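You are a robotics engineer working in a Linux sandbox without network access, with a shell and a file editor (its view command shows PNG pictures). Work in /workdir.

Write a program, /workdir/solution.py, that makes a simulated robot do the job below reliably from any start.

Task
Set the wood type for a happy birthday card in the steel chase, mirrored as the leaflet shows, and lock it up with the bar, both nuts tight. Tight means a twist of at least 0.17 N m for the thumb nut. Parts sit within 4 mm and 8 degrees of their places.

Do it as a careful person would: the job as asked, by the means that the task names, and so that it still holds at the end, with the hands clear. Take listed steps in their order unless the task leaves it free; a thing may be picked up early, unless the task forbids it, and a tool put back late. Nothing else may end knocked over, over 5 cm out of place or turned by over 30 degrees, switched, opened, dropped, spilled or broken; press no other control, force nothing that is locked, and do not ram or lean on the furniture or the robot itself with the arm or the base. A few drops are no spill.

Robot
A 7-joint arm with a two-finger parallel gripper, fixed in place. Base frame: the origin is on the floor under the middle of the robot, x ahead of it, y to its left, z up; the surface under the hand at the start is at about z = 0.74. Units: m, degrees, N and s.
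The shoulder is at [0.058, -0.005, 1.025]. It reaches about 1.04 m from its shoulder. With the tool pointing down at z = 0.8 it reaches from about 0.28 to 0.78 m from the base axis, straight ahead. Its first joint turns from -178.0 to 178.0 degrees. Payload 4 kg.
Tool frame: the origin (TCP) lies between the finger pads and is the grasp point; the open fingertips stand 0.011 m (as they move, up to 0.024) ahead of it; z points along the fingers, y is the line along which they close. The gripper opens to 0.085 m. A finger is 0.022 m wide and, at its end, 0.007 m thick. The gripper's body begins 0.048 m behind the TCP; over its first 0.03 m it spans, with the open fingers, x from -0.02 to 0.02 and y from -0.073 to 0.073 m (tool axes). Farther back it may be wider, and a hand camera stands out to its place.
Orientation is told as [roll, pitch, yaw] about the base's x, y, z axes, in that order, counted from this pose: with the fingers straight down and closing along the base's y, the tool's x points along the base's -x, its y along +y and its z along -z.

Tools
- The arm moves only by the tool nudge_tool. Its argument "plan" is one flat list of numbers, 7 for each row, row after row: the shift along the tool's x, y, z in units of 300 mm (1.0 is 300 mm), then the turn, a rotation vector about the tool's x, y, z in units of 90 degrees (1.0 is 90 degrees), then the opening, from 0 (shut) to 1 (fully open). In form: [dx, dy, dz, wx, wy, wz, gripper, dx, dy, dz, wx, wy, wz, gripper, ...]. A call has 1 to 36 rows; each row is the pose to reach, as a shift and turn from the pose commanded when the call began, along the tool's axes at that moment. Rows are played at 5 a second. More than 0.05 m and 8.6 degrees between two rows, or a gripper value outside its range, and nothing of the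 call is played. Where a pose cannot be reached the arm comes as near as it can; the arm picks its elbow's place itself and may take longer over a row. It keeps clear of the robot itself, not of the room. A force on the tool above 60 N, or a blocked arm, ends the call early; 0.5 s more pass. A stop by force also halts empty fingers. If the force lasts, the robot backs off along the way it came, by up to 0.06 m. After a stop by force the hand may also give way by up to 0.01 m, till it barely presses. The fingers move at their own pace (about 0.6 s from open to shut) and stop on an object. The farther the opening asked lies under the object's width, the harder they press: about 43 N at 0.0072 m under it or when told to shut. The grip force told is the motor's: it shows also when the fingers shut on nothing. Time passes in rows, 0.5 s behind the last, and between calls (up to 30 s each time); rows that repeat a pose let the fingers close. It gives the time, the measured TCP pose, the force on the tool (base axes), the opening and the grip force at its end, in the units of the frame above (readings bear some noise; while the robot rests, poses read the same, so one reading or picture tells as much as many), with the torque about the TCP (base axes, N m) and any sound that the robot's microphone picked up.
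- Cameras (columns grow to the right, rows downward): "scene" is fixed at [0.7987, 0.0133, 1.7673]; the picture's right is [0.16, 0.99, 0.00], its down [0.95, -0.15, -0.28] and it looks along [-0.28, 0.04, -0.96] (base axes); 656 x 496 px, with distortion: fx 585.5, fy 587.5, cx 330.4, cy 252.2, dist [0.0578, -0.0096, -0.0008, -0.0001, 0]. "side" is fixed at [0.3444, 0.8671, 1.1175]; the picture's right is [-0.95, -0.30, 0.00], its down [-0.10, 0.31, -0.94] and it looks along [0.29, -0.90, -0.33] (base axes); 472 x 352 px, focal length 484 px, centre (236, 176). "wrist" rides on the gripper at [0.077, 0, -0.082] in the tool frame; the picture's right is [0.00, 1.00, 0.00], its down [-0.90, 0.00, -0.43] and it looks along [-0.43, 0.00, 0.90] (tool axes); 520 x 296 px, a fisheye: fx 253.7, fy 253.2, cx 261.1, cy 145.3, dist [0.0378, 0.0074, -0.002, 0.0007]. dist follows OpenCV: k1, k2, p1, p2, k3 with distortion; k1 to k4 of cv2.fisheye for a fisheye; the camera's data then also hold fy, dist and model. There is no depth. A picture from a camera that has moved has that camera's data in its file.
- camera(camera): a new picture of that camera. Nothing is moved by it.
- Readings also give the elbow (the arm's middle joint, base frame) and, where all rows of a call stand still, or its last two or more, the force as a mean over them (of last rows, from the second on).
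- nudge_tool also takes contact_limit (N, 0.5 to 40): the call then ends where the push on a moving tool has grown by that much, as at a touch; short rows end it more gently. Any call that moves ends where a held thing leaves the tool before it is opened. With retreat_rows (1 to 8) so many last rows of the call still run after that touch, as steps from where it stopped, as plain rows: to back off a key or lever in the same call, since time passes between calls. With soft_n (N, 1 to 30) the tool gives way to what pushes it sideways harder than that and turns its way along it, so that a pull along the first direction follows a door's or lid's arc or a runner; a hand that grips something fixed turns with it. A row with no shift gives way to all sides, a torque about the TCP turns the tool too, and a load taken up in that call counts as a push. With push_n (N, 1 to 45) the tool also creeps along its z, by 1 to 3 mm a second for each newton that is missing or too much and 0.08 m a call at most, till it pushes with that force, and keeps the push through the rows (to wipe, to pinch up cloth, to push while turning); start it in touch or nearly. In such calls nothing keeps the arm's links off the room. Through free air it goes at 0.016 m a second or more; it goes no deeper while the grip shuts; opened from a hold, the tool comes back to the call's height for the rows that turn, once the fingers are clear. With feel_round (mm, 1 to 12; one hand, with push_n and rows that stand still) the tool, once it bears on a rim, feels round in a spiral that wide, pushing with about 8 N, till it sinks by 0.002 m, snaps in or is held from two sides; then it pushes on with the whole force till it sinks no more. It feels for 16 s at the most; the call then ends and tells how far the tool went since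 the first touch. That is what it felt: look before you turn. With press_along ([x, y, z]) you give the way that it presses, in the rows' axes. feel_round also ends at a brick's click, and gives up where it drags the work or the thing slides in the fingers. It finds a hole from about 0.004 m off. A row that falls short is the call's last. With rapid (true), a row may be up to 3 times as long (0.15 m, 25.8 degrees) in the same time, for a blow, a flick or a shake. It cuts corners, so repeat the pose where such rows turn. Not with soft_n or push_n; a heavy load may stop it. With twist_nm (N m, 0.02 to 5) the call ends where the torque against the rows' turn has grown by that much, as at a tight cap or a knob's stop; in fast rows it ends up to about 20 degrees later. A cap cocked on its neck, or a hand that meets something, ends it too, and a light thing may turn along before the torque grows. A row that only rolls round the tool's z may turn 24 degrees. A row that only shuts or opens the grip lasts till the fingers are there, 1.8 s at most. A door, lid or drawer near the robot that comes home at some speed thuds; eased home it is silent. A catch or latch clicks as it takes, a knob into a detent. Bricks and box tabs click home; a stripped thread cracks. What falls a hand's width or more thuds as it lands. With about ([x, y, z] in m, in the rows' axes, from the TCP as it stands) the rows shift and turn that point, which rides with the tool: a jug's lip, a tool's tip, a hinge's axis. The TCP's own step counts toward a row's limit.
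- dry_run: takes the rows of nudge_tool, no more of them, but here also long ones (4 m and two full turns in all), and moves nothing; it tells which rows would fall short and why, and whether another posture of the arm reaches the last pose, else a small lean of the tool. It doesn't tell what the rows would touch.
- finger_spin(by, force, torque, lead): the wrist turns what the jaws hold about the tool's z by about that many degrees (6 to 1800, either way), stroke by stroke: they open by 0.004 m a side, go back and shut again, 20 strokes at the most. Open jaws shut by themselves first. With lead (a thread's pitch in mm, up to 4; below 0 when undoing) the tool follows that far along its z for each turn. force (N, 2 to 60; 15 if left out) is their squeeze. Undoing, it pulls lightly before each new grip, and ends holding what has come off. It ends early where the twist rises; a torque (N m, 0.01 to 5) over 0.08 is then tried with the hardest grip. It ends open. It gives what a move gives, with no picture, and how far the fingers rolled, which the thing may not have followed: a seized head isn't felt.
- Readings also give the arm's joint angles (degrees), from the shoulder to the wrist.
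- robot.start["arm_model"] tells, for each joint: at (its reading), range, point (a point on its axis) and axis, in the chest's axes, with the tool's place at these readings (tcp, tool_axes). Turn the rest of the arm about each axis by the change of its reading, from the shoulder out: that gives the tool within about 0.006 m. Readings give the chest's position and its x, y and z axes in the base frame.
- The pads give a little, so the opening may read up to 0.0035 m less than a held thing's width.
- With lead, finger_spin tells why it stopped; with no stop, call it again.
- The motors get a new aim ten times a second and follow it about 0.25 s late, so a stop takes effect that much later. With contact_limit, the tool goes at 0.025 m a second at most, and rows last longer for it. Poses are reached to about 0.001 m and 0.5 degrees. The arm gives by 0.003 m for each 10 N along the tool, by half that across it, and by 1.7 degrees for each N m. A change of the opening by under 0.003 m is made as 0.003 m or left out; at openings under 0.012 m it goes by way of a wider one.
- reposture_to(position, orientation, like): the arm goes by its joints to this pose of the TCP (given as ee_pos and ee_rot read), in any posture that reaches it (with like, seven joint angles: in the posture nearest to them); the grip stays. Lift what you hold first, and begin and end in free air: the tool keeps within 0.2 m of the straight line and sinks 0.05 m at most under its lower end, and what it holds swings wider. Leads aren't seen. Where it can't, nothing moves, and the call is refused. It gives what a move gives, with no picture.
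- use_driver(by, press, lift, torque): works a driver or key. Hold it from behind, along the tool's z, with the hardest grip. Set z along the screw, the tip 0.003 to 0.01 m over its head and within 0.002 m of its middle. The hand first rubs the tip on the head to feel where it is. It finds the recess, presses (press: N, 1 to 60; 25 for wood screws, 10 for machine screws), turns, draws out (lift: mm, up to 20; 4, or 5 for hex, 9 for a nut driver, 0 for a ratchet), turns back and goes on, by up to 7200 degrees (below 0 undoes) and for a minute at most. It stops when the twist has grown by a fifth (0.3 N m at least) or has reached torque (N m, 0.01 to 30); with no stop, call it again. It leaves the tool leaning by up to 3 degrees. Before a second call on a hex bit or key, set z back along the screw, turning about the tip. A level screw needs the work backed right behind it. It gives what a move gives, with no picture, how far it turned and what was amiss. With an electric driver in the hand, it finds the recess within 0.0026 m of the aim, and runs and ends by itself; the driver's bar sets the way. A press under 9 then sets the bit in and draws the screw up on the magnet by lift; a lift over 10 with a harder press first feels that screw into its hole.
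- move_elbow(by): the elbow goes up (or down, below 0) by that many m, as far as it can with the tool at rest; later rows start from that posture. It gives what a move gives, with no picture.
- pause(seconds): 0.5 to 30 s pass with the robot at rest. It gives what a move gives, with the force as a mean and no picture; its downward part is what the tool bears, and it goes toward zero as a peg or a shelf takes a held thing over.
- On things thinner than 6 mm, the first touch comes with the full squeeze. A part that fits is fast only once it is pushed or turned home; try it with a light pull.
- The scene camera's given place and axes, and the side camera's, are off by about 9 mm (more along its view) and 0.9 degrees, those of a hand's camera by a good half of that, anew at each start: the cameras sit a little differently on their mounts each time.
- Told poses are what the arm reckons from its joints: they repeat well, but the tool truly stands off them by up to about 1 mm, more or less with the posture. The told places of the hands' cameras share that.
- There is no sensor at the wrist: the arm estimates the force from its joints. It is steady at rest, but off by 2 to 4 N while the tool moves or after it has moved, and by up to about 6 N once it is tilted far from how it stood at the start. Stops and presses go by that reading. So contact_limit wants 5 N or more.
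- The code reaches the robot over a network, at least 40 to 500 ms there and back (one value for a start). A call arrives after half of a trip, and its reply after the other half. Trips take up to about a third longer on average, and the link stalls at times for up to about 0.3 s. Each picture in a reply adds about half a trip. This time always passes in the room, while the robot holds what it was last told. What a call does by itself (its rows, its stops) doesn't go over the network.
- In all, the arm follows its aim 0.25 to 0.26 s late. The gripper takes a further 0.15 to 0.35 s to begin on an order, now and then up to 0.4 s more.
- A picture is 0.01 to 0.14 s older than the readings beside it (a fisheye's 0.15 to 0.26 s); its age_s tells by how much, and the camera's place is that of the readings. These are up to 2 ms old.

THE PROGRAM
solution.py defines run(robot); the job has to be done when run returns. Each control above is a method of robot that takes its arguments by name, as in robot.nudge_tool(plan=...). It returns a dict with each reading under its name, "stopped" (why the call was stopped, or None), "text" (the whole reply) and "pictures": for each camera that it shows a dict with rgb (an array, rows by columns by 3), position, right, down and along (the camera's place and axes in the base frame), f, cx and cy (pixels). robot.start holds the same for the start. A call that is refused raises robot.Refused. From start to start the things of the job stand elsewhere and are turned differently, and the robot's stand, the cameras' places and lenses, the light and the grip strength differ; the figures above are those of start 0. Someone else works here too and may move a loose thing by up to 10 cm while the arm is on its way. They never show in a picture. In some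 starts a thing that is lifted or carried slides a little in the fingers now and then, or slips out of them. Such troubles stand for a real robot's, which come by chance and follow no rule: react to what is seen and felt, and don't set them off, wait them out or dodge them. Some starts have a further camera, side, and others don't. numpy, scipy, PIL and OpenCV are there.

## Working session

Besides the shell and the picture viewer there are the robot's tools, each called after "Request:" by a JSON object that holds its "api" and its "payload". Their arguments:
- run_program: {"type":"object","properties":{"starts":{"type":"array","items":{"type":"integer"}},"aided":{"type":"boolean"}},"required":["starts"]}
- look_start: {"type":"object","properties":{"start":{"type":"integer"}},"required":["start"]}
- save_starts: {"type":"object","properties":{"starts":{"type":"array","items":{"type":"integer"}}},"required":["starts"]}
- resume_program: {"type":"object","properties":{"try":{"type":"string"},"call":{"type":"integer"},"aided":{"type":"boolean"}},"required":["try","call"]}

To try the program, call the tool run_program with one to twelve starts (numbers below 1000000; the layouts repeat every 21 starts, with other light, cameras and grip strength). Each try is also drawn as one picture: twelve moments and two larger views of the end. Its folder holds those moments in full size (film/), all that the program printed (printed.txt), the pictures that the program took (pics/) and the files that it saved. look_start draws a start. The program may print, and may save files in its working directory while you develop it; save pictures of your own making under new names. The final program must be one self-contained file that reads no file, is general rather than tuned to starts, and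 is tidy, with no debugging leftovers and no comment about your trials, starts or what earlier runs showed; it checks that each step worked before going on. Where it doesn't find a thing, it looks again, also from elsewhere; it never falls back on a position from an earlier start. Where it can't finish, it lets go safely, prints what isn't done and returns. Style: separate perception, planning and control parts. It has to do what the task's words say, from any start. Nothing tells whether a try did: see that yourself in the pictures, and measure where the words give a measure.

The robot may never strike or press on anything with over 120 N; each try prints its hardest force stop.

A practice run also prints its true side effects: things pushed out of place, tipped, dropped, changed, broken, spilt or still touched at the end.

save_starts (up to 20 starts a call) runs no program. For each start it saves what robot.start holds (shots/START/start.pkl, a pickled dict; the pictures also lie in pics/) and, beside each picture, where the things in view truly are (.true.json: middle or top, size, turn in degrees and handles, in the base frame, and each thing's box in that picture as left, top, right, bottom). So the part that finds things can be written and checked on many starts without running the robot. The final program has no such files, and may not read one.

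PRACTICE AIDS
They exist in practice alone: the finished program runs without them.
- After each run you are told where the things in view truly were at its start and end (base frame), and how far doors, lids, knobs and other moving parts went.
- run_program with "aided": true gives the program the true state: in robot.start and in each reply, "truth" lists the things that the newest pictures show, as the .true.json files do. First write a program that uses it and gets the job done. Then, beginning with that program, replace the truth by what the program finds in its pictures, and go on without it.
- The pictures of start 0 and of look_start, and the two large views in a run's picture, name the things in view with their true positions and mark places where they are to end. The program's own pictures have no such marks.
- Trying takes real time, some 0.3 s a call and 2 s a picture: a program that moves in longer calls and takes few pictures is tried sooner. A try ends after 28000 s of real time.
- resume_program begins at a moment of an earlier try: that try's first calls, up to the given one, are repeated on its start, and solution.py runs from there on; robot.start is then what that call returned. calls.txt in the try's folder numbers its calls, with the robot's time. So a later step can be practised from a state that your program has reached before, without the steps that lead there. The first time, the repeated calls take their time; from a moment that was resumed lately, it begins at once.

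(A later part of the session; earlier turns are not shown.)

```bash
cd /workdir && cat src/30_find.py src/35_bench.py
```

```text
# =============================================================================
# Perception: searching pictures for things
# =============================================================================

TABLE_COLOUR = np.array([180, 110, 62], np.float32)


def balance(views):
    """The colour gains that give the table top its usual colour."""
    colours = np.vstack([view.rgb[:170:3, ::3].reshape(-1, 3) for view in views]).astype(np.float32)
    brown = (colours[:, 0] > 1.25 * colours[:, 1]) & (colours[:, 0] > 40)
    return TABLE_COLOUR / np.median(colours[brown], 0)


def ramp(x, zero, one):
    return np.clip((x - zero) / (one - zero), 0, 1)


def tint_of(colours, name):
    """How much each colour is that of a material, 0 to 1."""
    r, g, b = np.moveaxis(colours, -1, 0)
    warm, yellow = (r - b) / (r + 20), (2 * g - r - b) / (r + g + 20)
    if name == "grey":
        return ramp(warm, 0.36, 0.24) * ramp(abs(yellow - 0.02), 0.14, 0.08)
    if name == "paper":
        return tint_of(colours, "grey") * ramp(g, 100, 140)
    if name == "wood":
        return ramp(warm, 0.1, 0.25) * ramp(yellow, -0.05, -0.01)
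    if name == "brass":
        return np.maximum(ramp(warm, 0.5, 0.62) * ramp(yellow, -0.03, 0.02), ramp(g, 190, 230))
    if name == "red":
        return ramp(yellow, -0.13, -0.2)
    return ramp(warm, 0.3, 0.15) * ramp(yellow, 0.12, 0.2)


class Patch:
    """A grid over a part of the table; its columns run along x, its rows along y."""

    def __init__(self, centre, half, cell):
        counts = np.ceil(np.broadcast_to(half, 2) / cell)
        self.cell = cell
        self.places = np.stack(np.meshgrid(*(c + cell * np.arange(-n, n + 1) for c, n in zip(centre, counts))), -1)

    def at(self, level):
        return np.dstack([self.places, np.full(self.places.shape[:2], level)])

    def rectify(self, view, level, scene):
        """The picture laid on this level, and a weight: 0 out of sight, most where seen from straight above."""
        points = self.at(level)
        coarse = points[::3, ::3]
        seen = view.shows(coarse.reshape(-1, 3), scene).reshape(coarse.shape[:2])
        seen = ndimage.minimum_filter(seen, 3).repeat(3, 0).repeat(3, 1)[:points.shape[0], :points.shape[1]]
        return view.sample(view.project(points)), seen * unit(view.eye.p - points)[..., 2] ** 8

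    def merge(self, views, level, scene, features):
        """The weighted mean, over all views, of maps made from their colours."""
        total, weights = 0, 1e-3
        for view in views:
            colours, weight = self.rectify(view, level, scene)
            total, weights = total + features(colours) * weight[..., None], weights + weight
        return (total / weights[..., None]).astype(np.float32)

    def outlines(self, views, level, tint, scene):
        """Maps of the edges' directions (cosine and sine of twice their angle) and of a tint."""
        def features(colours):
            dy, dx = np.gradient(colours, axis=(0, 1))
            edge = ((dx + 1j * dy) ** 2).sum(2)
            edge /= abs(edge) + 12 ** 2
            return np.dstack([edge.real, edge.imag, tint_of(colours, tint)])

        return cv2.GaussianBlur(self.merge(views, level, scene, features), None, 0.7)

    def peaks(self, score, count, apart):
        """Indices of the highest cells that lie that far apart."""
        tops = np.argwhere(score >= ndimage.maximum_filter(score, int(2 * apart / self.cell) | 1))
        return [tuple(top) for top in tops[np.argsort(-score[tuple(tops.T)])[:count]]]


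def correlate(image, kernel):
    half = len(kernel) // 2
    return cv2.matchTemplate(cv2.copyMakeBorder(image, *[half] * 4, cv2.BORDER_CONSTANT), kernel, cv2.TM_CCORR)


@functools.lru_cache(2000)
def stencil(shape, side, yaw, cell):
    """What a shape that rests on that side looks like on the maps of Patch.outlines."""
    thing = Thing(shape, Pose.flat((0, 0, 0), yaw) @ shape.rests[side])
    points, tangents = thing.pose.apply(shape.points), shape.tangents @ thing.pose.R.T
    level = (abs(points[:, 2] - shape.levels[side]) < 9 * MM) & (abs(tangents[:, 2]) < 0.5)
    points, tangents = points[level], tangents[level]
    grid = Patch((0, 0), np.linalg.norm(points[:, :2], axis=1).max() + 6 * cell, cell).at(4 * MM)
    kernel = np.zeros(grid.shape, np.float32)
    columns, rows = np.round(points[:, :2] / cell).astype(int).T + len(kernel) // 2
    direction = -(tangents[:, 0] + 1j * tangents[:, 1]) ** 2
    np.add.at(kernel, (rows, columns), np.c_[direction.real, direction.imag, 0 * rows] / len(points))
    inside = (thing.distance(grid.reshape(-1, 3)) < 0).reshape(grid.shape[:2])
    around = ndimage.binary_dilation(inside, iterations=5) & ~ndimage.binary_dilation(inside)
    kernel[..., 2] = 0.5 * (inside / inside.sum() - around / around.sum())
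    return kernel


def scan_outline(shape, side, floor, views, patch, scene, count):
    """Likely places, as (score, thing), of a shape that rests on that side and that floor."""
    maps = patch.outlines(views, floor + shape.levels[side], shape.tint, scene)
    yaws = np.arange(0, 2 * np.pi / shape.symmetry, 2 * patch.cell / shape.radius)
    score, yaw = best_of((correlate(maps, stencil(shape, side, yaw, patch.cell)), yaw) for yaw in yaws)
    return [(score[top], Thing(shape, Pose.flat([*patch.places[top], floor], yaw[top]) @ shape.rests[side]))
            for top in patch.peaks(score, count, shape.radius / 3)]


def best_of(scored):
    """Cell by cell, the highest of several maps, and the label that came with it."""
    best, labels = -np.inf, 0
    for score, label in scored:
        best, labels = np.maximum(best, score), np.where(score > best, label, labels)
    return best, labels


def find_leaflet(views, table):
    """The leaflet, placed so that the pictures show most paper on its face and least just around it."""
    scales, middle = np.array([0.5, 0.85, 0.97, 1.03, 1.15]), LEAFLET.points.mean(0)
    probes = middle + scales[:, None, None] * (LEAFLET.points[::6] - middle)
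    papers = [cv2.blur(tint_of(view.rgb * view.camera.gain, "paper"), (5, 5)) - 0.4 for view in views]

    def pose_at(x, y, yaw):
        return Pose.flat((x, y, table), yaw) @ LEAFLET.rests[0]

    def best_near(starts, step, reach):
        offsets = np.array(list(itertools.product(range(-reach, reach + 1), repeat=3))) * [step, step, step * 8]
        places = (starts[:, None] + offsets).reshape(-1, 3)
        poses = [pose_at(*place) for place in places]
        points, scores = np.array([pose.apply(probes) for pose in poses]), 0
        for view, paper in zip(views, papers):
            grid = view.project(points).reshape(len(places), -1, 2).astype(np.float32)
            rings = cv2.remap(paper, grid, None, cv2.INTER_LINEAR).reshape(points.shape[:3]).sum(2)
            scores += (rings @ np.sign(1 - scales)) * [pose.local(view.eye.p)[2] > 0 for pose in poses]
        return places[np.argsort(-scores)[:12]]

    places = best_near(best_near(best_near(np.array([[0.65, 0, 0]]), 0.04, 10), 0.012, 2), 0.004, 2)
    leaflet = Thing(LEAFLET, pose_at(*places[0]))
    return fit(leaflet, views_of(leaflet, views), [], (10, 10, 1, 0.5, 0.5, 3), (12, 8, 5, 3, 2))


def bareness(colours):
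    """High on bare wood and on the mat, and low on the inked faces, also where they shine."""
    r, g, b = np.moveaxis(colours, -1, 0)
    return 1.3 * r - b + 2.5 * np.maximum(g - r, 0)


@functools.lru_cache(2000)
def glyph_pattern(block, yaw, cell):
    """The block's top as a window, and in it bare wood against ink, with mean 0 and length 1."""
    half, fine = int(0.024 / cell), 5
    size = (2 * half + 1) * fine

    def painted(outlines):
        corners = [(outline @ turn(-yaw * UP)[:2, :2] * MM / cell * fine + (size - 1) / 2) * 16 for outline in outlines]
        image = cv2.fillPoly(np.zeros((size, size), np.float32), [c.round().astype(np.int32) for c in corners], 1, shift=4)
        return cv2.resize(image, (2 * half + 1,) * 2, interpolation=cv2.INTER_AREA)

    x, y = block.width / 2 + 0.7, block.LENGTH / 2 + 0.7
    window = (painted([mirrored((x, y), (x, -y))]) > 0.5).astype(np.float32)
    ink = cv2.GaussianBlur(painted(block.outlines), None, 0.8 * MM / cell)
    pattern = window * (ink[window > 0].mean() - ink)
    return window, pattern / np.linalg.norm(pattern)


def scan_glyphs(level, views, patch, scene):
    """For each place where an inked face may lie at that level, the likeliest few blocks."""
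    maps = patch.merge(views, level, scene, lambda colours: bareness(colours)[..., None] - 150)[..., 0]

    @functools.lru_cache(40)
    def contrast(width, step):
        window, _ = glyph_pattern(next(b for b in BLOCKS.values() if b.width == width), step * 10 * DEG, patch.cell)
        variance = correlate(maps ** 2, window) - correlate(maps, window) ** 2 / window.sum()
        return np.sqrt(np.maximum(variance, 0) + 12 ** 2 * window.sum())

    found = [(block, *best_of((correlate(maps, glyph_pattern(block, step * 10 * DEG, patch.cell)[1])
                               / contrast(block.width, step % 18), step * 10 * DEG)
                              for step in range(18 if block.reversible else 36))) for block in BLOCKS.values()]
    score = np.max([scores for _, scores, _ in found], 0)
    places = []
    for row, column in patch.peaks(score, 60, 0.008):
        if score[row, column] < 0.42:
            break
        around = np.s_[max(row - 5, 0):row + 6, max(column - 5, 0):column + 6]
        guesses = []
        for block, scores, yaws in sorted(found, key=lambda entry: -entry[1][around].max())[:4]:
            top = np.unravel_index(scores[around].argmax(), scores[around].shape)
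            guesses.append(Thing(block, Pose.flat([*patch.places[around][top], level - Block.RELIEF * MM], yaws[around][top])))
        places.append(guesses + [Thing(daisy.shape, daisy.pose @ Pose.flat((0, 0, 0), petals * 45 * DEG))
                                 for daisy in guesses if daisy.shape.name == "*" for petals in (1, 2, 3)])
    return places


def face_points(block):
    window, _ = glyph_pattern(block.shape, 0.0, MM)
    return block.pose.apply(Patch((0, 0), (len(window) // 2 - 0.5) * MM, MM).at(Block.RELIEF * MM)[window > 0])


def likeness(thing, views, scene):
    """How well the pictures show the block's inked face where it should be; None if they do not see it."""
    window, pattern = glyph_pattern(thing.shape, 0.0, MM)
    face = face_points(thing)
    scores, weights = [], []
    for view in views:
        facing = unit(view.eye.p - thing.middle) @ thing.pose.R[:, 2]
        seen = view.shows(face, near(thing, scene))
        if facing > 0.3 and seen.mean() > 0.75:
            bare = bareness(view.sample(view.project(face[seen])))
            expected = pattern[window > 0][seen]
            scores.append(np.mean((expected - expected.mean()) * bare) / expected.std() / np.hypot(bare.std(), 8))
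            weights.append(bare.std() * (facing / np.linalg.norm(view.eye.p - thing.middle)) ** 3)
    return np.average(scores, weights=weights) if scores else None


# =============================================================================
# Perception: what stands where
# =============================================================================

RESTING = (4, 4, 0.1, 0.1, 0.1, 10)
LEANING = (4, 4, 5, 6, 6, 10)
ON_STUD = (0.4, 0.4, 3, 1, 1, 0.1)
NARROW, WIDE = (3, 2, 1.5), (12, 8, 5, 3, 2, 1.5)
WAYS = np.array([(1, 0, 0), (-1, 0, 0), (0, 1, 0), (0, -1, 0)])
FIXTURES = (LEAFLET, CHASE, TRAY, BOARD)


def ranked(scored):
    """Pairs of a score and a thing, the highest score first."""
    return sorted(scored, key=lambda entry: -entry[0])


def best(scored):
    return ranked(scored)[0]


class Bench:
    """The things on the table, as they were last seen. Those in `fast` are held in the chase and move only with it."""

    def __init__(self, table=TABLE):
        self.table = table
        self.things, self.fast = [], []
        self.mat = np.zeros((0, 3))

    def all(self, *shapes):
        return [thing for thing in self.things if thing.shape in shapes]

    @property
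    def chase(self):
        return self.all(CHASE)[0]

    def extent(self):
        """The middle and half the size of the part of the table where the work lies."""
        places = np.array([thing.pose.p[:2] for thing in self.all(CHASE, TRAY, BOARD)])
        return (places.min(0) + places.max(0)) / 2, np.ptp(places, axis=0) / 2 + 0.17

    def beyond_work(self, points):
        """How far points lie outside the area that the chase, the trays, the board and the mat span."""
        corners = np.vstack([self.mat, *(t.pose.apply(t.shape.corners) for t in self.all(CHASE, TRAY, BOARD))])
        sides = ConvexHull(corners[:, :2]).equations
        return (points[:, :2] @ sides[:, :2].T + sides[:, 2]).max(1)

    def floor(self, places):
        """The height of the table, or of the trays, board, chase and bar on it, at these places."""
        heights = np.full(len(places), self.table)
        for thing in self.all(CHASE, TRAY, BOARD, BAR):
            q, (low, high) = thing.pose.local(places)[:, None, :2], thing.shape.broad.transpose(1, 0, 2)
            over = np.all((q > low[:, :2]) & (q < high[:, :2]), 2)
            heights = np.maximum(heights, np.where(over, thing.pose.p[2] + high[:, 2], 0).max(1))
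        return heights

    def restings(self, guess):
        """The ways in which a level thing about there would come to rest; on a step it leans, on the type it stays."""
        if guess.shape in FIXTURES or guess.foot > self.table + 0.02:
            return [guess]
        corners = guess.pose.apply(guess.shape.corners)
        top = np.r_[guess.middle[:2], corners[:, 2].max()]
        foot = np.unique(np.round(guess.pose.apply(guess.shape.points) - top, 4) * [1, 1, 0], axis=0)
        foot = np.vstack([foot, foot / 2])
        planes = []
        for shift in [0, *(4 * MM * WAYS)]:
            heights = self.floor(top + shift + foot)
            plane = np.r_[0, 0, heights[0]] if np.ptp(heights) == 0 else linprog(
                UP, -(foot + UP), -heights, bounds=[(-0.7, 0.7), (-0.7, 0.7), (None, None)]).x
            if all(abs((foot + UP) @ (plane - other)).max() > 1.5 * MM for other in planes):
                planes.append(plane)
        things = []
        for a, b, height in planes:
            lean = unit(np.array([b, -a, 0])) * np.arctan(np.hypot(a, b))
            origin = np.r_[top[:2], height + np.ptp(corners[:, 2])]
            things.append(Thing(guess.shape, Pose(origin, turn(lean)) @ guess.pose.shifted(-top)))
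        return things

    def is_free(self, thing):
        """Whether no known thing takes up its room."""
        inner = thing.pose.apply(thing.shape.middle + 0.55 * (thing.shape.points[::3] - thing.shape.middle))
        return all(np.mean(other.distance(inner) < 0) < 0.15 for other in near(thing, self.things, 0))

    def settle(self, guesses, views, instead_of=None, spans=(5, 3, 2, 1.5)):
        """The best fit near some guesses, with its evidence: as it rests, unless the pictures plainly say otherwise."""
        scene = [thing for thing in self.things if thing is not instead_of]
        fits = [fit(guess, views, scene, LEANING if guess.slant > DEG and len(views) > 1 else RESTING, spans)
                for guess in guesses]
        score, thing = best((evidence(thing, views, scene) - 0.2 * thing.slant, thing) for thing in fits)
        if len(views) > 1 and score < 0.62 and thing.shape not in FIXTURES:
            free = fit(thing, views, scene, LEANING, spans)
            if evidence(free, views, scene) > score + 0.12:
                return evidence(free, views, scene), free
        return score, thing

    def discover(self, shape, views, patch, count=1, floor=0.0, least=0.45):
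        """Adds up to `count` new things of a shape that the pictures show about that high over the table."""
        found = []
        for outline, guess in scan_outline(shape, 0, self.table + floor, views, patch, self.all(LEAFLET), count + 4):
            restings = [thing for thing in self.restings(guess) if self.is_free(thing)]
            if outline > 0.3 and restings:
                score, thing = self.settle(restings, views_of(guess, views))
                found += [(outline + score, thing)] if score > least else []
        return self._adopt(found, count)

    def discover_type(self, views, patch, floor):
        """Adds the blocks whose inked faces show plainly, and returns the doubtful ones."""
        found = []
        for guesses in scan_glyphs(self.table + floor + Block.RELIEF * MM, views, patch, self.all(LEAFLET)):
            close = views_of(guesses[0], views)
            if self.is_free(guesses[0]) and is_inked_wood(guesses[0], close):
                restings = [thing for guess in guesses for thing in self.restings(guess)]
                found.append(self.settle(restings, close, spans=(3, 2, 1.5)))
        self._adopt([entry for entry in found if entry[0] > 0.7], len(found))
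        return [thing for score, thing in ranked(found) if score > 0.55]

    def suspects(self, shape, views, patch, floor):
        """The few places that look most like this block lying on a side."""
        found = []
        for side in (1, 3, 5):
            for score, guess in scan_outline(shape, side, self.table + floor, views, patch, self.all(LEAFLET), 30):
                restings = [thing for thing in self.restings(guess) if self.is_free(thing)] if score > 0.45 else []
                if restings:
                    close = views_of(guess, views)
                    thing = self.settle(restings, close)[1]
                    found.append((score + support(thing, close, self.things), thing))
        places = []
        for score, thing in ranked(found):
            if score > 1.05 and all(np.linalg.norm(thing.middle - other.middle) > 0.02 for other in places):
                places.append(thing)
        return places[:3]

    def identify(self, suspect, shapes, views):
        """Adds the block of one of these shapes that lies there on any side, if pictures from all round show one."""
        guesses = [Thing(shape, Pose.flat([*suspect.middle[:2], suspect.foot], suspect.heading + k * 90 * DEG) @ rest)
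                   for shape in shapes for rest in shape.rests for k in range(4)]
        score, thing = self.settle([t for guess in guesses for t in self.restings(guess)], views, spans=(4, 2.5, 1.5))
        return self._adopt([(score, thing)] if score > 0.55 else [], 1)

    def discover_mat(self, views):
        """Notes places well within the open part of the cutting mat."""
        patch = Patch((0.6, 0), (0.3, 0.6), 0.005)
        green = patch.merge(views, self.table, self.all(LEAFLET), lambda colours: tint_of(colours, "mat")[..., None])
        inner = ndimage.distance_transform_edt(cv2.blur(green, (3, 3)) > 0.5) * patch.cell > 0.03
        places = patch.at(self.table)[::3, ::3][inner[::3, ::3]]
        self.mat = places[np.linalg.norm(places - self.chase.pose.p, axis=1) < 0.3]

    def follow_chase(self, views):
        """Refits the chase, and moves what lies in it along. False if it is not about where it was."""
        scene = near(self.chase, self.things)

        def fitted(pose, spans):
            seen = fit(Thing(CHASE, pose), views, scene, (3, 3, 0.1, 0.03, 0.03, 2), spans)
            return support(seen, views, scene), seen

        score, seen = best([fitted(self.chase.pose, spans) for spans in (NARROW, WIDE)])
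        score, seen = best([(score + 0.02, seen)] + [fitted(seen.pose @ Pose(3 * MM * way), NARROW) for way in WAYS])
        if score > 0.4:
            self.move_chase(seen.pose)
        return score > 0.4

    def move_chase(self, pose):
        for thing in filter(self.in_chase, self.things):
            thing.pose = pose @ self.chase.pose.inv() @ thing.pose
        self.chase.pose = pose

    def over_chase(self, place):
        return np.all(abs(self.chase.pose.local(place)[:2]) < CHASE.high[:2])

    def in_chase(self, thing):
        return thing.shape not in FIXTURES and self.over_chase(thing.middle)

    def confirm(self, thing, views):
        """Refits a known thing; False if the pictures do not show it about where it was."""
        views = views_of(thing, views)
        fits = [self.settle([thing], views, thing, spans) for spans in ((2, 1.5), (5, 3, 2, 1.5))]
        if max(score for score, _ in fits) < 0.7:
            shifts = np.vstack([3 * WAYS, 6 * WAYS[:2]]) * MM
            guesses = [Thing(thing.shape, thing.pose.shifted(turn(thing.heading * UP) @ shift)) for shift in shifts]
            fits.append(self.settle(guesses, views, thing, (4, 2.5, 1.5)))
        score, seen = best(fits)
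        if score > (0.55 if isinstance(thing.shape, Block) and thing.side == 0 else 0.45):
            thing.pose = seen.pose
            return True
        return False

    def reread(self, block, view):
        """Whether a close look bears out a block's letter and which way round it stands; corrects them if not."""
        turns = np.arange(0, 360, 45 if block.shape.name == "*" else 180) * DEG
        rivals = [Thing(shape, block.pose @ Pose.flat((0, 0, 0), angle)) for shape in BLOCKS.values()
                  if shape.width == block.shape.width for angle in turns[:len(turns) // (1 + shape.reversible)]]
        score, rival = self.settle(rivals, [view], block, (2, 1.5))
        if score < evidence(block, [view], self.things) + 0.05:
            return True
        block.shape, block.pose = rival.shape, rival.pose
        return False

    def gauge(self, nut, seat, view):
        """Refits a nut on a stud; False if it is not seen there."""
        fits = [fit(Thing(NUT, seat.shifted(z * MM * UP)), [view], [], ON_STUD, NARROW) for z in (0, 2, 4, 6)]
        score, seen = best((support(thing, [view], []), thing) for thing in fits)
        nut.pose = seen.pose
        return score > 0.45

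    def review(self, views, centre, radius):
        """Refits the parts about a place, and drops those that should be in plain sight there and are not."""
        for thing in [t for t in self.things if t.shape not in FIXTURES and t not in self.fast]:
            if np.linalg.norm((thing.middle - centre)[:2]) < radius + thing.shape.radius:
                clear = [view for view in views_of(thing, views) if in_plain_sight(thing, view, self.things)]
                if clear and not self.confirm(thing, clear):
                    self.things.remove(thing)

    def _adopt(self, found, count):
        added = []
        for _, thing in ranked(found):
            if len(added) < count and self.is_free(thing):
                added.append(thing)
                self.things.append(thing)
        return added


def views_of(thing, views, count=4):
    """The few views that show the thing best."""
    points = thing.pose.apply(thing.shape.points[::4])
    sights = [view.eye.p - thing.middle for view in views]
    worth = np.array([view.shows(points).mean() * sight[2] / (sight @ sight) for view, sight in zip(views, sights)])
    return [views[i] for i in np.argsort(-worth)[:count] if worth[i] >= 0.3 * worth.max()]


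def evidence(thing, views, scene):
    """How well the pictures bear the thing out: 0.6 to 0.9 where it is there. A face that looks sideways is dim."""
    edges = support(thing, views, scene)
    face = likeness(thing, views, scene) if isinstance(thing.shape, Block) else None
    if face is None:
        return edges
    return (edges + 2 * face) / 3 if thing.side == 0 else edges + 0.15 * (face - 0.3)


def in_plain_sight(thing, view, scene):
    points = thing.edges_toward(view.eye.p)[0]
    return unit(view.eye.p - thing.middle)[2] > 0.65 and view.shows(points, near(thing, scene)).mean() > 0.6


def is_inked_wood(block, views):
    """Whether there is wood about the block's face, and no wood's colour where its ink should be."""
    window, pattern = glyph_pattern(block.shape, 0.0, MM)
    colours = np.mean([view.sample(view.project(face_points(block))) for view in views], 0)
    inked = pattern[window > 0] < 0.7 * pattern.min()
    return (tint_of(colours[pattern[window > 0] > 0], "wood").mean() > 0.3
            and bareness(colours[inked]).mean() < 0.8 * bareness(colours[~inked]).mean())


def find_in_hand(load, view):
    """The load as the picture shows it in the hand, where it may have slid; None if it is not seen."""
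    fits = []
    for slid, swung, spans in [(0, 0, (3, 2, 1.5)), (0, 0, (7, 4, 2.5, 1.5)), (3, 0, (4, 2.5, 1.5)), (6, 0, (4, 2.5, 1.5)),
                               (0, 10, (7, 4, 2.5, 1.5)), (0, -10, (7, 4, 2.5, 1.5))]:
        guess = Thing(load.shape, view.hand @ load.pose.moved(np.array([0, 0, slid * MM, 0, swung * DEG, 0])))
        seen = fit(guess, [view], [], (0.7, 0.7, 0.7, 0.5, 1, 1), spans, view.hand.R)
        thing = Thing(load.shape, view.hand.inv() @ seen.pose)
        moved, swing = np.linalg.norm(thing.middle - load.middle) / MM, abs(load.pose.step_to(thing.pose)[4]) / DEG
        fits.append((evidence(seen, [view], []) - 0.025 * moved - 0.008 * swing, thing))
    score, thing = best(fits)
    return thing if score > 0.3 else None
```

```bash
cd /workdir && cat src/20_view.py tmp/dev.py tmp/harness.py tmp/trace.py tmp/x_drop.py build.sh
```

```text
# =============================================================================
# Perception: the hand's camera
# =============================================================================

class Camera:
    """What all pictures share: how the camera truly sits on its mount, and its colour balance."""

    def __init__(self):
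        self.mount = Pose()
        self.gain = np.ones(3, np.float32)


class View:
    """One picture of the hand's fisheye camera, with the things that ride on the hand."""

    def __init__(self, picture, hand, camera, riders=()):
        self.camera, self.riders, self.hand = camera, list(riders), hand
        self.rgb = picture["rgb"].astype(np.float32)
        self.focal = np.array([picture["f"], picture["fy"]])
        self.centre = np.array([picture["cx"], picture["cy"]])
        self.bend = np.r_[picture["dist"][::-1], 1]
        u, _, vt = np.linalg.svd(np.stack([picture[axis] for axis in ("right", "down", "along")], 1))
        self.told = Pose(hand.p + u @ vt @ CAMERA_IN_HAND.R.T @ CAMERA_IN_HAND.p, u @ vt)

    @property
    def eye(self):
        return self.told @ self.camera.mount

    def project(self, points):
        q = self.eye.local(points)
        off_axis = np.hypot(q[..., 0], q[..., 1]) + 1e-12
        angle = np.minimum(np.arctan2(off_axis, q[..., 2]), 1.6)
        return q[..., :2] * (angle * np.polyval(self.bend, angle ** 2) / off_axis)[..., None] * self.focal + self.centre

    def sample(self, pixels):
        """Balanced colours at an array of pixel places."""
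        grid = pixels.reshape(len(pixels), -1, 2).astype(np.float32)
        colours = cv2.remap(self.rgb, grid, None, cv2.INTER_CUBIC, borderMode=cv2.BORDER_REPLICATE)
        return colours.reshape(*pixels.shape[:-1], 3) * self.camera.gain

    def shows(self, points, things=()):
        """Which points are in the picture, and hidden neither by the hand nor by the things."""
        pixels = self.project(points)
        seen = np.all((pixels > 4) & (pixels < np.array(self.rgb.shape[1::-1]) - 5), 1)
        for thing in [*self.riders, *things]:
            seen[seen] = ~thing.hides(points[seen], self.eye.p)
        return seen

    def find_edges(self, points, tangents, span):
        """The strongest edge within `span` pixels across each edge point: normal, offset, contrast."""
        pixels = self.project(points)
        along = unit(self.project(points + 0.1 * MM * tangents) - pixels)
        across = along[:, ::-1] * [-1, 1]
        steps = np.arange(-span - 1, span + 1.01, 0.5)
        strips = self.sample(pixels[:, None, None] + np.array([-1, 0, 1])[:, None, None] * along[:, None, None]
                             + steps[:, None] * across[:, None, None])
        slope = np.linalg.norm((strips[:, :, 2:] - strips[:, :, :-2]).mean(1), axis=2)
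        skew = np.linalg.norm(strips[:, 2, 2:-2] - strips[:, 0, 2:-2], axis=2) / 2
        before, here, after, steps = slope[:, :-2], slope[:, 1:-1], slope[:, 2:], steps[2:-2]
        contrast = np.where((here >= before) & (here >= after), np.maximum(here - skew, 0), 0)
        best = np.arange(len(points)), np.argmax(np.sqrt(contrast) * (1 - 0.5 * (steps / span) ** 2), 1)
        curve = np.minimum(before[best] - 2 * here[best] + after[best], -1e-6)
        return across, steps[best[1]] + np.clip((before[best] - after[best]) / (4 * curve), -0.5, 0.5), contrast[best]


# =============================================================================
# Perception: fitting a shape's edges to pictures
# =============================================================================

def near(thing, things, margin=0.03):
    return [other for other in things if other is not thing
            and np.linalg.norm(other.middle - thing.middle) < other.shape.radius + thing.shape.radius + margin]


def match_edges(thing, view, scene, span):
    """For the thing's visible edge points: where they are, the offset of the picture's edge in pixels,
    how that offset changes as the point moves, and how clear the edge is (0 to 1)."""
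    points, tangents = thing.edges_toward(view.eye.p)
    seen = view.shows(points, scene)
    points, tangents = points[seen], tangents[seen]
    if not len(points):
        return points, np.zeros(0), points, np.zeros(0)
    across, offset, contrast = view.find_edges(points, tangents, span)
    pixels = view.project(points + np.r_[np.zeros((1, 3)), 0.1 * MM * np.eye(3)][:, None])
    gradient = ((pixels[1:] - pixels[0]) * across).sum(2).T / (0.1 * MM)
    return points, offset, gradient, contrast ** 2 / (contrast ** 2 + 10 ** 2)


def robust_solve(J, offset, weight, stiffness, drift, scale):
    """The step that best explains the offsets, outliers aside, against a spring back along `drift`."""
    step = np.zeros(J.shape[1])
    for width in scale * np.array([4, 3, 2, 1.5, 1, 1, 1]):
        w = weight / (1 + ((offset - J @ step) / width) ** 2) / 0.7 ** 2
        step = np.linalg.solve((J.T * w) @ J + stiffness, (J.T * w) @ offset - stiffness @ drift)
    return step


def fit(thing, views, scene, spread, spans=(5, 3, 2, 1.5), axes=np.eye(3), camera=None):
    """The thing moved so that its edges lie on those in the pictures.

    `spread` tells how far it may be from where it is given: shifts (mm) and turns (degrees) along `axes`.
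    Each picture may be off by a little. With `camera`, its seat on the mount is fitted too.
    """
    scene, start = near(thing, scene), thing.pose
    frame, units = np.kron(np.eye(2), axes), np.repeat([MM, DEG], 3)
    stiffness = np.eye(12 + 3 * len(views)) / (0.15 * MM) ** 2
    stiffness[:6, :6] = frame @ np.diag((units * spread) ** -2) @ frame.T
    stiffness[6:12, 6:12] = np.diag((units * np.repeat([5, 1], 3)) ** -2)
    for span in spans:
        rows = []
        for i, view in enumerate(views):
            points, offset, gradient, clarity = match_edges(thing, view, scene, span)
            J = np.zeros((len(points), len(stiffness)))
            J[:, :6] = np.c_[gradient, np.cross(points - thing.pose.p, gradient)]
            J[:, 12 + 3 * i:15 + 3 * i] = gradient
            if camera:
                J[:, 6:12] = -np.c_[gradient @ view.told.R, np.cross(points - view.eye.p, gradient) @ view.told.R]
            rows.append((J, offset, clarity))
        drift = np.r_[start.step_to(thing.pose), np.zeros(len(stiffness) - 6)]
        step = robust_solve(*map(np.concatenate, zip(*rows)), stiffness, drift, max(0.35, span / 5))
        thing = Thing(thing.shape, thing.pose.moved(step[:6]))
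        if camera:
            camera.mount = camera.mount.moved(step[6:12])
    return thing


def support(thing, views, scene):
    """The share of the thing's visible edges that the pictures bear out; low if little of it is in sight."""
    matches = [match_edges(thing, view, near(thing, scene), 2) for view in views]
    hits = np.concatenate([clarity * np.exp(-(offset / 1.2) ** 4) for _, offset, _, clarity in matches])
    return hits.sum() / max(len(hits), 0.1 * len(thing.shape.points))
import glob,pickle,sys,time
for f in sorted(glob.glob('/workdir/src/*.py')): exec(compile(open(f).read(),f,'exec'))
np.set_printoptions(precision=2,suppress=True,linewidth=200)
def handof(r): return Pose(r['ee_pos'],Rotation.from_euler('xyz',r['ee_rot'],degrees=True).as_matrix()@FINGERS_DOWN)
def mkview(r,m,cam):
    h=handof(m); return View(r['pictures']['wrist'],h,cam,[Thing(Shape('hand',fill=finger_boxes(m['opening'])+PALM_BOXES),h)])
def drawv(v,things,S=2,scene=()):
    im=cv2.resize(v.rgb[:,:,::-1].astype(np.uint8),None,fx=S,fy=S,interpolation=cv2.INTER_CUBIC)
    for t in things:
        P=t.edges_toward(v.eye.p)[0]; P=P[v.shows(P,[x for x in scene if x is not t])]
        for u in v.project(P): cv2.circle(im,tuple(np.round(((u+0.5)*S-0.5)*16).astype(int)),12,(255,255,0),-1,cv2.LINE_AA,4)
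    return im
def mont(ims,n,name='/workdir/tmp/a.png'):
    ims=list(ims); ims+=[ims[0]*0]*(-len(ims)%n); cv2.imwrite(name,np.vstack([np.hstack(ims[i:i+n]) for i in range(0,len(ims),n)]))
def parfit(make,par,pose,views,spans=(6,4,3,2,1.5),free=(0,1,5)):
    par=np.array(par,float)
    for span in spans:
        th=Thing(make(*par),pose); rows=[]
        D=[]
        for k in range(len(par)):
            s2=make(*(par+1e-3*np.eye(len(par))[k]))
            from scipy.spatial import cKDTree
            d,i=cKDTree(s2.points).query(th.shape.points); D.append(np.where(d[:,None]<1e-5,(s2.points[i]-th.shape.points)/1e-3,0)@pose.R.T)
        for v in views:
            seen=v.shows(pose.apply(th.shape.points),[th])
            p,o,g,c=match_edges(th,v,[],span)
            rows.append((np.c_[np.c_[g,np.cross(p-pose.p,g)][:,free],np.array([(d[seen]*g).sum(1) for d in D]).T],o,c))
        n=len(free)+len(par); st=robust_solve(*map(np.concatenate,zip(*rows)),np.diag([1.]*len(free)+[0.05]*len(par)),np.zeros(n),max(.35,span/5))
        s6=np.zeros(6); s6[list(free)]=st[:len(free)]; pose=pose.moved(s6); par=par+st[len(free):]
    th=Thing(make(*par),pose); print(par,pose.p*1e3,round(pose.yaw/DEG,2),round(support(th,views,[]),2)); return th
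def tri(obs,x0=(0.6,0,0.8)):
    from scipy.optimize import least_squares
    r=least_squares(lambda X:np.concatenate([v.project(X)-u for v,u in obs]),x0); return r.x*1e3,r.fun
def onz(v,u,z):
    from scipy.optimize import least_squares
    return least_squares(lambda X:v.project(np.r_[X,z])-u,v.eye.p[:2]+0.01).x*1e3
def loadlog(d):
    log=pickle.load(open(f'/workdir/runs/{d}/log.pkl','rb'))
    return log
def unpack(r):
    r=dict(r); r['pictures']={k:dict(v,rgb=cv2.imdecode(v['rgb'],1)) for k,v in r.get('pictures',{}).items()}; return r
def logviews(log,cam):
    V=[];m=None
    for i,(name,kw,r) in enumerate(log):
        if name=='camera': v=mkview(unpack(r),m,cam); v.truth=r.get('truth',[]); v.call=i; V.append(v)
        elif 'ee_pos' in r: m=r
    return V
class EndOfLog(BaseException): pass
class Replay:
    class Refused(Exception): pass
    def __init__(s,log,upto=10**9): s.log=log; s.i=0; s.start=unpack(log[0][2]); s.upto=upto; s.warned=False
    def __getattr__(s,name):
        def call(**kw):
            s.i+=1
            if s.i>=min(len(s.log),s.upto): raise EndOfLog
            n,k,r=s.log[s.i]
            if n!=name: print('diverged at',s.i,n,name); raise EndOfLog
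            if 'refused' in r: raise s.Refused(r['refused'])
            return unpack(r)
        return call
def truthname(t): return {'daisy':'*','chase':'chase'}.get(t['name'].split()[0] if 'daisy' in t['name'] else t['name'].split()[-1], t['name'].split()[1].upper())
def compare(things,V):
    T={(t['name'],tuple(t['centre'])):t for v in V for t in v.truth}.values(); out=[];used=set()
    for t in T:
        if 'chase' in t['name']: continue
        c=[x for x in things if isinstance(x.shape,Block) and np.linalg.norm(x.middle-t['centre'])<0.008]
        if not c: out.append('MISS '+truthname(t)); continue
        x=c[0]; used.add(id(x)); e=(x.middle-t['centre'])/MM; dy=wrap(x.pose.yaw-t['yaw']*DEG)/DEG
        if x.shape.reversible or t['tilt']: dy=(dy+90)%180-90
        if x.shape.name!=truthname(t) or abs(e).max()>1.3 or abs(dy)>1.5: out.append('%s~%s %s %.1f'%(truthname(t),x.shape.name,e.round(1),dy))
    return out,[x.shape.name for x in things if isinstance(x.shape,Block) and id(x) not in used]
SH={s.name:s for s in [*BLOCKS.values(),CHASE,TRAY,BOARD,BAR,SPACER,NUT,LEAFLET]}
def state(s):
    th,p,R,g,tb=pickle.load(open(f'/workdir/tmp/state{s}.pkl','rb')); cam=Camera(); cam.mount=Pose(p,R); cam.gain=g; b=Bench(); b.table=tb
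    b.things=[Thing(SH[n],Pose(p,R)) for n,p,R in th]; return cam,b,logviews(loadlog(f'011_start{s}'),cam)
def crop(v,X,things=(),half=32,S=4):
    u=v.project(np.array(X,float)); im=drawv(v,things,S); im=cv2.copyMakeBorder(im,*[400]*4,cv2.BORDER_CONSTANT); c=np.clip((u*S+400).astype(int),200,[im.shape[1]-200,im.shape[0]-200])
    return im[c[1]-half*S:c[1]+half*S,c[0]-half*S:c[0]+half*S]
def bestviews(V,X,n):
    X=np.array(X,float); return sorted([v for v in V if v.shows(X[None])[0]],key=lambda v:np.linalg.norm(v.eye.p-X))[:n]
def resume(d,call):
    s=pickle.load(open(f'/workdir/runs/{d}/states.pkl','rb'))[call]; cam=Camera(); cam.mount=Pose(*s['mount']); cam.gain=s['gain']; b=Bench(); b.table=s['table']; b.mat=s['mat']
    b.things=[Thing(SH[n],Pose(p,R)) for n,p,R in s['things']]; return cam,b,logviews(loadlog(d),cam)


import pickle, traceback, time
class Recorder:
    def __init__(s, robot): s.r=robot; s.start=robot.start; s.Refused=robot.Refused; s.log=[('start',{},s.pack(robot.start))]
    def pack(s, r):
        r=dict(r); r['pictures']={k:dict(v,rgb=cv2.imencode('.png',v['rgb'])[1]) for k,v in r.get('pictures',{}).items() if k=='wrist'}; return r
    def __getattr__(s, name):
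        def call(**kw):
            try: r=getattr(s.r,name)(**kw)
            except s.Refused as e: s.log.append((name,kw,{'refused':str(e)})); raise
            s.log.append((name,kw,s.pack(r))); return r
        return call
_run=run
def run(robot):
    global REC
    REC=rec=Recorder(robot)
    try: _run(rec)
    except SystemExit: pass
    except Exception: print(traceback.format_exc()[-700:])
    finally: pickle.dump(rec.log,open('log.pkl','wb')); pickle.dump(STATES,open('states.pkl','wb'))


TRACE=open('trace.txt','w')
def say(*a): print(*a,file=TRACE,flush=True)
def r1(v): return ' '.join('%.1f'%x for x in np.ravel(v))
def stp(a,b): return r1(a.step_to(b)/np.repeat([MM,DEG],3))
def wrapm(cls,name,after):
    f=getattr(cls,name)
    def g(self,*a,**k):
        r=f(self,*a,**k); after(self,r,*a,**k); return r
    setattr(cls,name,g)
CUR={}
def ncall(arm): return arm.robot.__dict__.get('i',len(arm.robot.log)-1)+globals().get('CALL0',0)
_fill=Job.fill
def fill(self,slot,*a,**k):
    CUR['job']=self; CUR['slot']=slot; say('== #%d t%.0f'%(ncall(self.arm),self.arm.reply['time_s']),slot.name)
    save_state(self)
    try: return _fill(self,slot,*a,**k)
    except Trouble as e: say('  !! TROUBLE #%d'%ncall(self.arm),e); print('#%d'%ncall(self.arm),slot.name,'trouble:',str(e)[:60]); raise
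Job.fill=fill
def inslot(pose):
    j=CUR['job']; s=CUR['slot'].pose.inv()@j.bench.chase.pose.inv()@pose
    if abs(s.yaw)>np.pi/2: s=s@Pose.flat((0,0,0),np.pi)
    return stp(Pose(),s)
def _mv(self,r,*g,**k):
    if r or ('contact_limit' in k and self.load and 'job' in CUR and CUR['job'].bench.in_chase(Thing(self.load.shape,self.pose@self.load.pose)) and self.pose.p[2]<0.80): say('   #%d'%ncall(self),'move',('STOP '+r[:45]) if r else '', 'at',inslot(self.pose@self.load.pose) if self.load and 'job' in CUR else r1(self.pose.p*1e3),'F',r1(np.array(self.reply['wrist_force'])@CUR['job'].bench.chase.pose.R) if 'job' in CUR else '')
wrapm(Arm,'move',_mv)
def _pk(self,r,part,grasp):
    say('   #%d'%ncall(self.arm),'picked at',r1(part.middle*1e3),'side',part.side,'slant %.0f'%(part.slant/DEG),'w %.1f open %.1f'%(grasp.width*1e3,self.arm.opening*1e3),'grasp',r1(grasp.hand.p*1e3),'tilt %.0f'%(grasp.hand.tilt/DEG),'j',r1(self.arm.reply['joint angles']))
wrapm(Setter,'pick',_pk)
_fih=find_in_hand
def find_in_hand(load,view):
    t=_fih(load,view); say('   in hand:',(stp(load.pose,t.pose),'%.2f'%support(Thing(t.shape,view.hand@t.pose),[view],[])) if t else None); return t
_conf=Bench.confirm
def confirm(self,t,views):
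    p=t.pose; r=_conf(self,t,views)
    if 'job' in CUR and (not r or not CUR.get('review')): say('   confirm',t.shape.name,r,'%.2f'%evidence(t,views_of(t,views),self.things),'moved',stp(p,t.pose),('slot '+inslot(t.pose)) if self.in_chase(t) else '')
    return r
Bench.confirm=confirm
_fc=Bench.follow_chase
def follow_chase(self,views):
    p=self.chase.pose; r=_fc(self,views); say('   chase',r,'%.2f'%support(self.chase,views,self.things),stp(p,self.chase.pose)); return r
Bench.follow_chase=follow_chase
wrapm(Scout,'get_bearings',lambda s,r:say('known',' '.join(t.shape.name for t in s.bench.things),'| missing',[k.name for k in s.missing()],'table %.1f'%(s.bench.table*1e3)))

STATES={}
def save_state(j):
    b,a=j.bench,j.arm
    STATES[ncall(a)]=dict(things=[(t.shape.name,t.pose.p,t.pose.R) for t in b.things],table=b.table,mat=b.mat,mount=(a.camera.mount.p,a.camera.mount.R),gain=a.camera.gain,aim=(a.aim.p,a.aim.R),asked=a.asked)
def load_state(self):
    import base64
    s=pickle.loads(base64.b64decode(RESUME)); b,a=self.bench,self.arm
    SH={x.name:x for x in [*BLOCKS.values(),CHASE,TRAY,BOARD,BAR,SPACER,NUT,LEAFLET]}
    b.things=[Thing(SH[n],Pose(p,R)) for n,p,R in s['things']]; b.table=s['table']; b.mat=s['mat']; a.camera.mount=Pose(*s['mount']); a.camera.gain=s['gain']; a.aim=Pose(*s['aim']); a.asked=s['asked']
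    Scout.get_bearings=_gb
_gb=Scout.get_bearings
if 'RESUME' in globals(): Scout.get_bearings=load_state

_rv=Bench.review
def review(self,*a):
    CUR['review']=1; before=list(self.things); _rv(self,*a); CUR['review']=0
    if len(before)>len(self.things): say('   review dropped',[t.shape.name for t in before if t not in self.things])
Bench.review=review
wrapm(Bench,'_adopt',lambda b,r,*a:(r and 'job' in CUR or any(t.side for t in r)) and say('   adopt',[(t.shape.name,t.side,'%.0f'%(t.slant/DEG),r1(t.middle*1e3)) for t in r],['%.2f'%e for e,_ in a[0]][:6]))
wrapm(Bench,'suspects',lambda b,r,sh,*a:r and say('   suspects',sh.name,[(t.side,r1(t.middle*1e3)) for t in r]))
wrapm(Bench,'reread',lambda b,r,t,v:r or say('   reread ->',t.shape.name))
wrapm(Bench,'gauge',lambda b,r,nut,seat,v:say('   #%d gauge'%ncall(CUR['job'].arm),r,r1(seat.local(nut.pose.p)/MM),'%.2f'%support(nut,[v],[])))
_ft=Setter.feel_for_twist
def feel(self,*a):
    n=len(self.arm.robot.log); r=_ft(self,*a); L=self.arm.robot.log[n:]
    say('   twist felt',r[0],'turned %.0f'%(r[1]/DEG),'drops',' '.join('%.2f'%(p[2]['moment'][2]-x[2]['moment'][2]) for p,x in zip(L,L[1:]) if x[1]['plan'][-1]>0),'grip',L[0][2]['gripper_force']); return r
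Setter.feel_for_twist=feel
_rec=Job.recover
def recover(self,afresh):
    say('  recover #%d'%ncall(self.arm),'afresh' if afresh else '')
    try: _rec(self,afresh)
    except Trouble as e: say('  !! TROUBLE in recovery #%d'%ncall(self.arm),e); print('#%d recovery trouble:'%ncall(self.arm),str(e)[:60]); raise
    say('   missing',[k.name for k in self.scout.missing()])
Job.recover=recover
wrapm(Setter,'shift',lambda s,r,part,g,goal:print('#%d staged'%ncall(s.arm),part.shape.name))

wrapm(Arm,'feel_way_down',lambda a,r:say('   #%d felt way down'%ncall(a),inslot(a.pose@a.load.pose),a.reply['text'][-200:].replace('\n',' | ')))
_pr=Bench.identify
def identify(self,sus,shapes,views):
    r=_pr(self,sus,shapes,views); say('   examined',sus.shape.name,r1(sus.middle*1e3),len(views),'->',[(t.shape.name,t.side) for t in r]); return r
Bench.identify=identify

_le=Arm.lift_elbow
def le(self):
    r,p=self.reply,self.pose; _le(self)
    if r is not self.reply: say('   elbow',r1(np.array(r['elbow'])*1e3),'->',r1(np.array(self.reply['elbow'])*1e3),stp(p,self.pose),self.reply['text'].split('\n')[-1][:90])
Arm.lift_elbow=le

def tb(cls,name):
    f=getattr(cls,name)
    def g(*a,**k):
        try: return f(*a,**k)
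        except Trouble: raise
        except Exception:
            import traceback; say(traceback.format_exc()); print('BUG',traceback.format_exc()[-300:]); raise
    setattr(cls,name,g)
tb(Job,'fill'); tb(Job,'recover'); tb(Scout,'inspect')

_travel=Scout.travel
DROPPED=Counter()
def travel(self,goal,rest=2):
    arm=self.arm
    if arm.load:
        global RNG
        if 'RNG' not in globals(): RNG=np.random.default_rng(int(abs(arm.robot.start['ee_pos'][1]*1e4+arm.robot.start['pictures']['wrist']['f']*100)))
        slot=CUR['slot']
        if not DROPPED[slot] and RNG.random()<(0.2 if slot.row else 0.6):
            DROPPED[slot]+=1
            legs=route(arm.aim,arm.joint,goal,max(arm.opening,arm.asked),arm.load,self.bench)
            path=interpolate(arm.aim,arm.joint,legs,0.02)
            k=max(1,len(path)-int(RNG.uniform(0,1)**1.5*min(len(path),10)))
            arm.move(*path[:k]); arm.grip(arm.opening+0.012); arm.grip(0)
            say('   DROP',inslot(arm.pose@arm.load.pose))
            raise Trouble('test drop')
    return _travel(self,goal,rest)
Scout.travel=travel
#!/bin/sh
cd /workdir; cat src/*.py > solution.py
if [ "$1" = resume ]; then python - "$2" "$3" >> solution.py <<'P'
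import sys,pickle,base64
s=pickle.load(open(f'/workdir/runs/{sys.argv[1]}/states.pkl','rb'))[int(sys.argv[2])]
print('\nRESUME=%r\nCALL0=%s'%(base64.b64encode(pickle.dumps(s)),sys.argv[2]))
P
fi
[ "$1" = final ] || cat tmp/trace.py tmp/harness.py >> solution.py
[ -n "$EXTRA" ] && cat $EXTRA >> solution.py
python -m py_compile solution.py
```

```bash
cd /workdir && ls runs | tail -8; ls runs/028_start40; grep -n -A12 "^def wrist_turn\|^def reachable" solution.py | head -50; cat tmp/t_elbow.py | head -40
```

```text
027_start31
027_start34
027_start35
027_start36
028_start37
028_start38
028_start40
028_start73
calls.txt
film
film.png
log.pkl
pics
printed.txt
solution.py
states.pkl
trace.txt
960:def wrist_turn(p, yaw):
961-    """About what the last joint reads with the hand at p and this yaw."""
962-    return wrap(yaw + np.pi - bearing(p))
963-
964-
965:def reachable(hand):
966-    wrist = hand.apply([0, 0, -WRIST_BEHIND]) - SHOULDER
967-    return (0.33 < np.linalg.norm(wrist) < ARM_SPAN and hand.R[:, 2] @ outward(hand.p) > -0.45
968-            and abs(wrist_turn(hand.p, yaw_and_lean(hand)[0])) < 155 * DEG)
969-
970-
971-@functools.lru_cache(100)
972-def hand_skin(opening):
973-    """Points on the hand, for an opening in whole mm, and the room that each of them wants."""
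974-    points, margins = [], []
975-    wants = [(3, 1.0), (4, 1.5), (7, 3), (9, 4)] * 2 + [(12, 6)] * 2 + [(12, 8), (22, 10)]
976-    for (low, high), (spacing, margin) in zip(finger_boxes(opening * MM) + PALM_BOXES + WRIST_BOXES, wants):
977-        axes = [np.linspace(a, b, int((b - a) / spacing) + 2) for a, b in zip(low, high)]
exec(open('/workdir/tmp/dev.py').read())
for d in ['024_start81','024_start74','024_start26','024_start54','024_start71']:
    log=loadlog(d); S=pickle.load(open(f'runs/{d}/states.pkl','rb')); s=S[min(S)]
    L=[Thing(LEAFLET,Pose(p,R)) for n,p,R in s['things'] if n=='leaflet'][0]
    out=[]
    for i,(n,k,r) in enumerate(log):
        if 'elbow' in r:
            h=handof(r); w=h.apply([0,0,-WRIST_BEHIND]); e=np.array(r['elbow']); t=np.linspace(0,1,20)[:,None]
            P=np.vstack([SHOULDER+t*(e-SHOULDER),e+t*(w-e)])
            ax=unit(w-SHOULDER); off=(e-SHOULDER)-ax*((e-SHOULDER)@ax); up=unit(UP-ax*ax[2])
            out.append((L.distance(P).min(),i,np.degrees(np.arctan2(np.cross(up,unit(off))@ax,up@unit(off))),np.linalg.norm(off),*e))
    out=np.array(out); print(d,L.pose.p,round(L.heading/DEG),'\n',out[np.argsort(out[:,0])[:3]], '\n swivel',out[::40,2].round())
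    if d=='024_start81':
        J={i:r['joint angles'] for i,(n,k,r) in enumerate(log) if 'elbow' in r}
        for o in out[(out[:,1]>700)&(out[:,1]<790)][::2]: print(int(o[1]),'%.3f %.0f'%(o[0],o[2]),np.round(J[int(o[1])]))
        break
```

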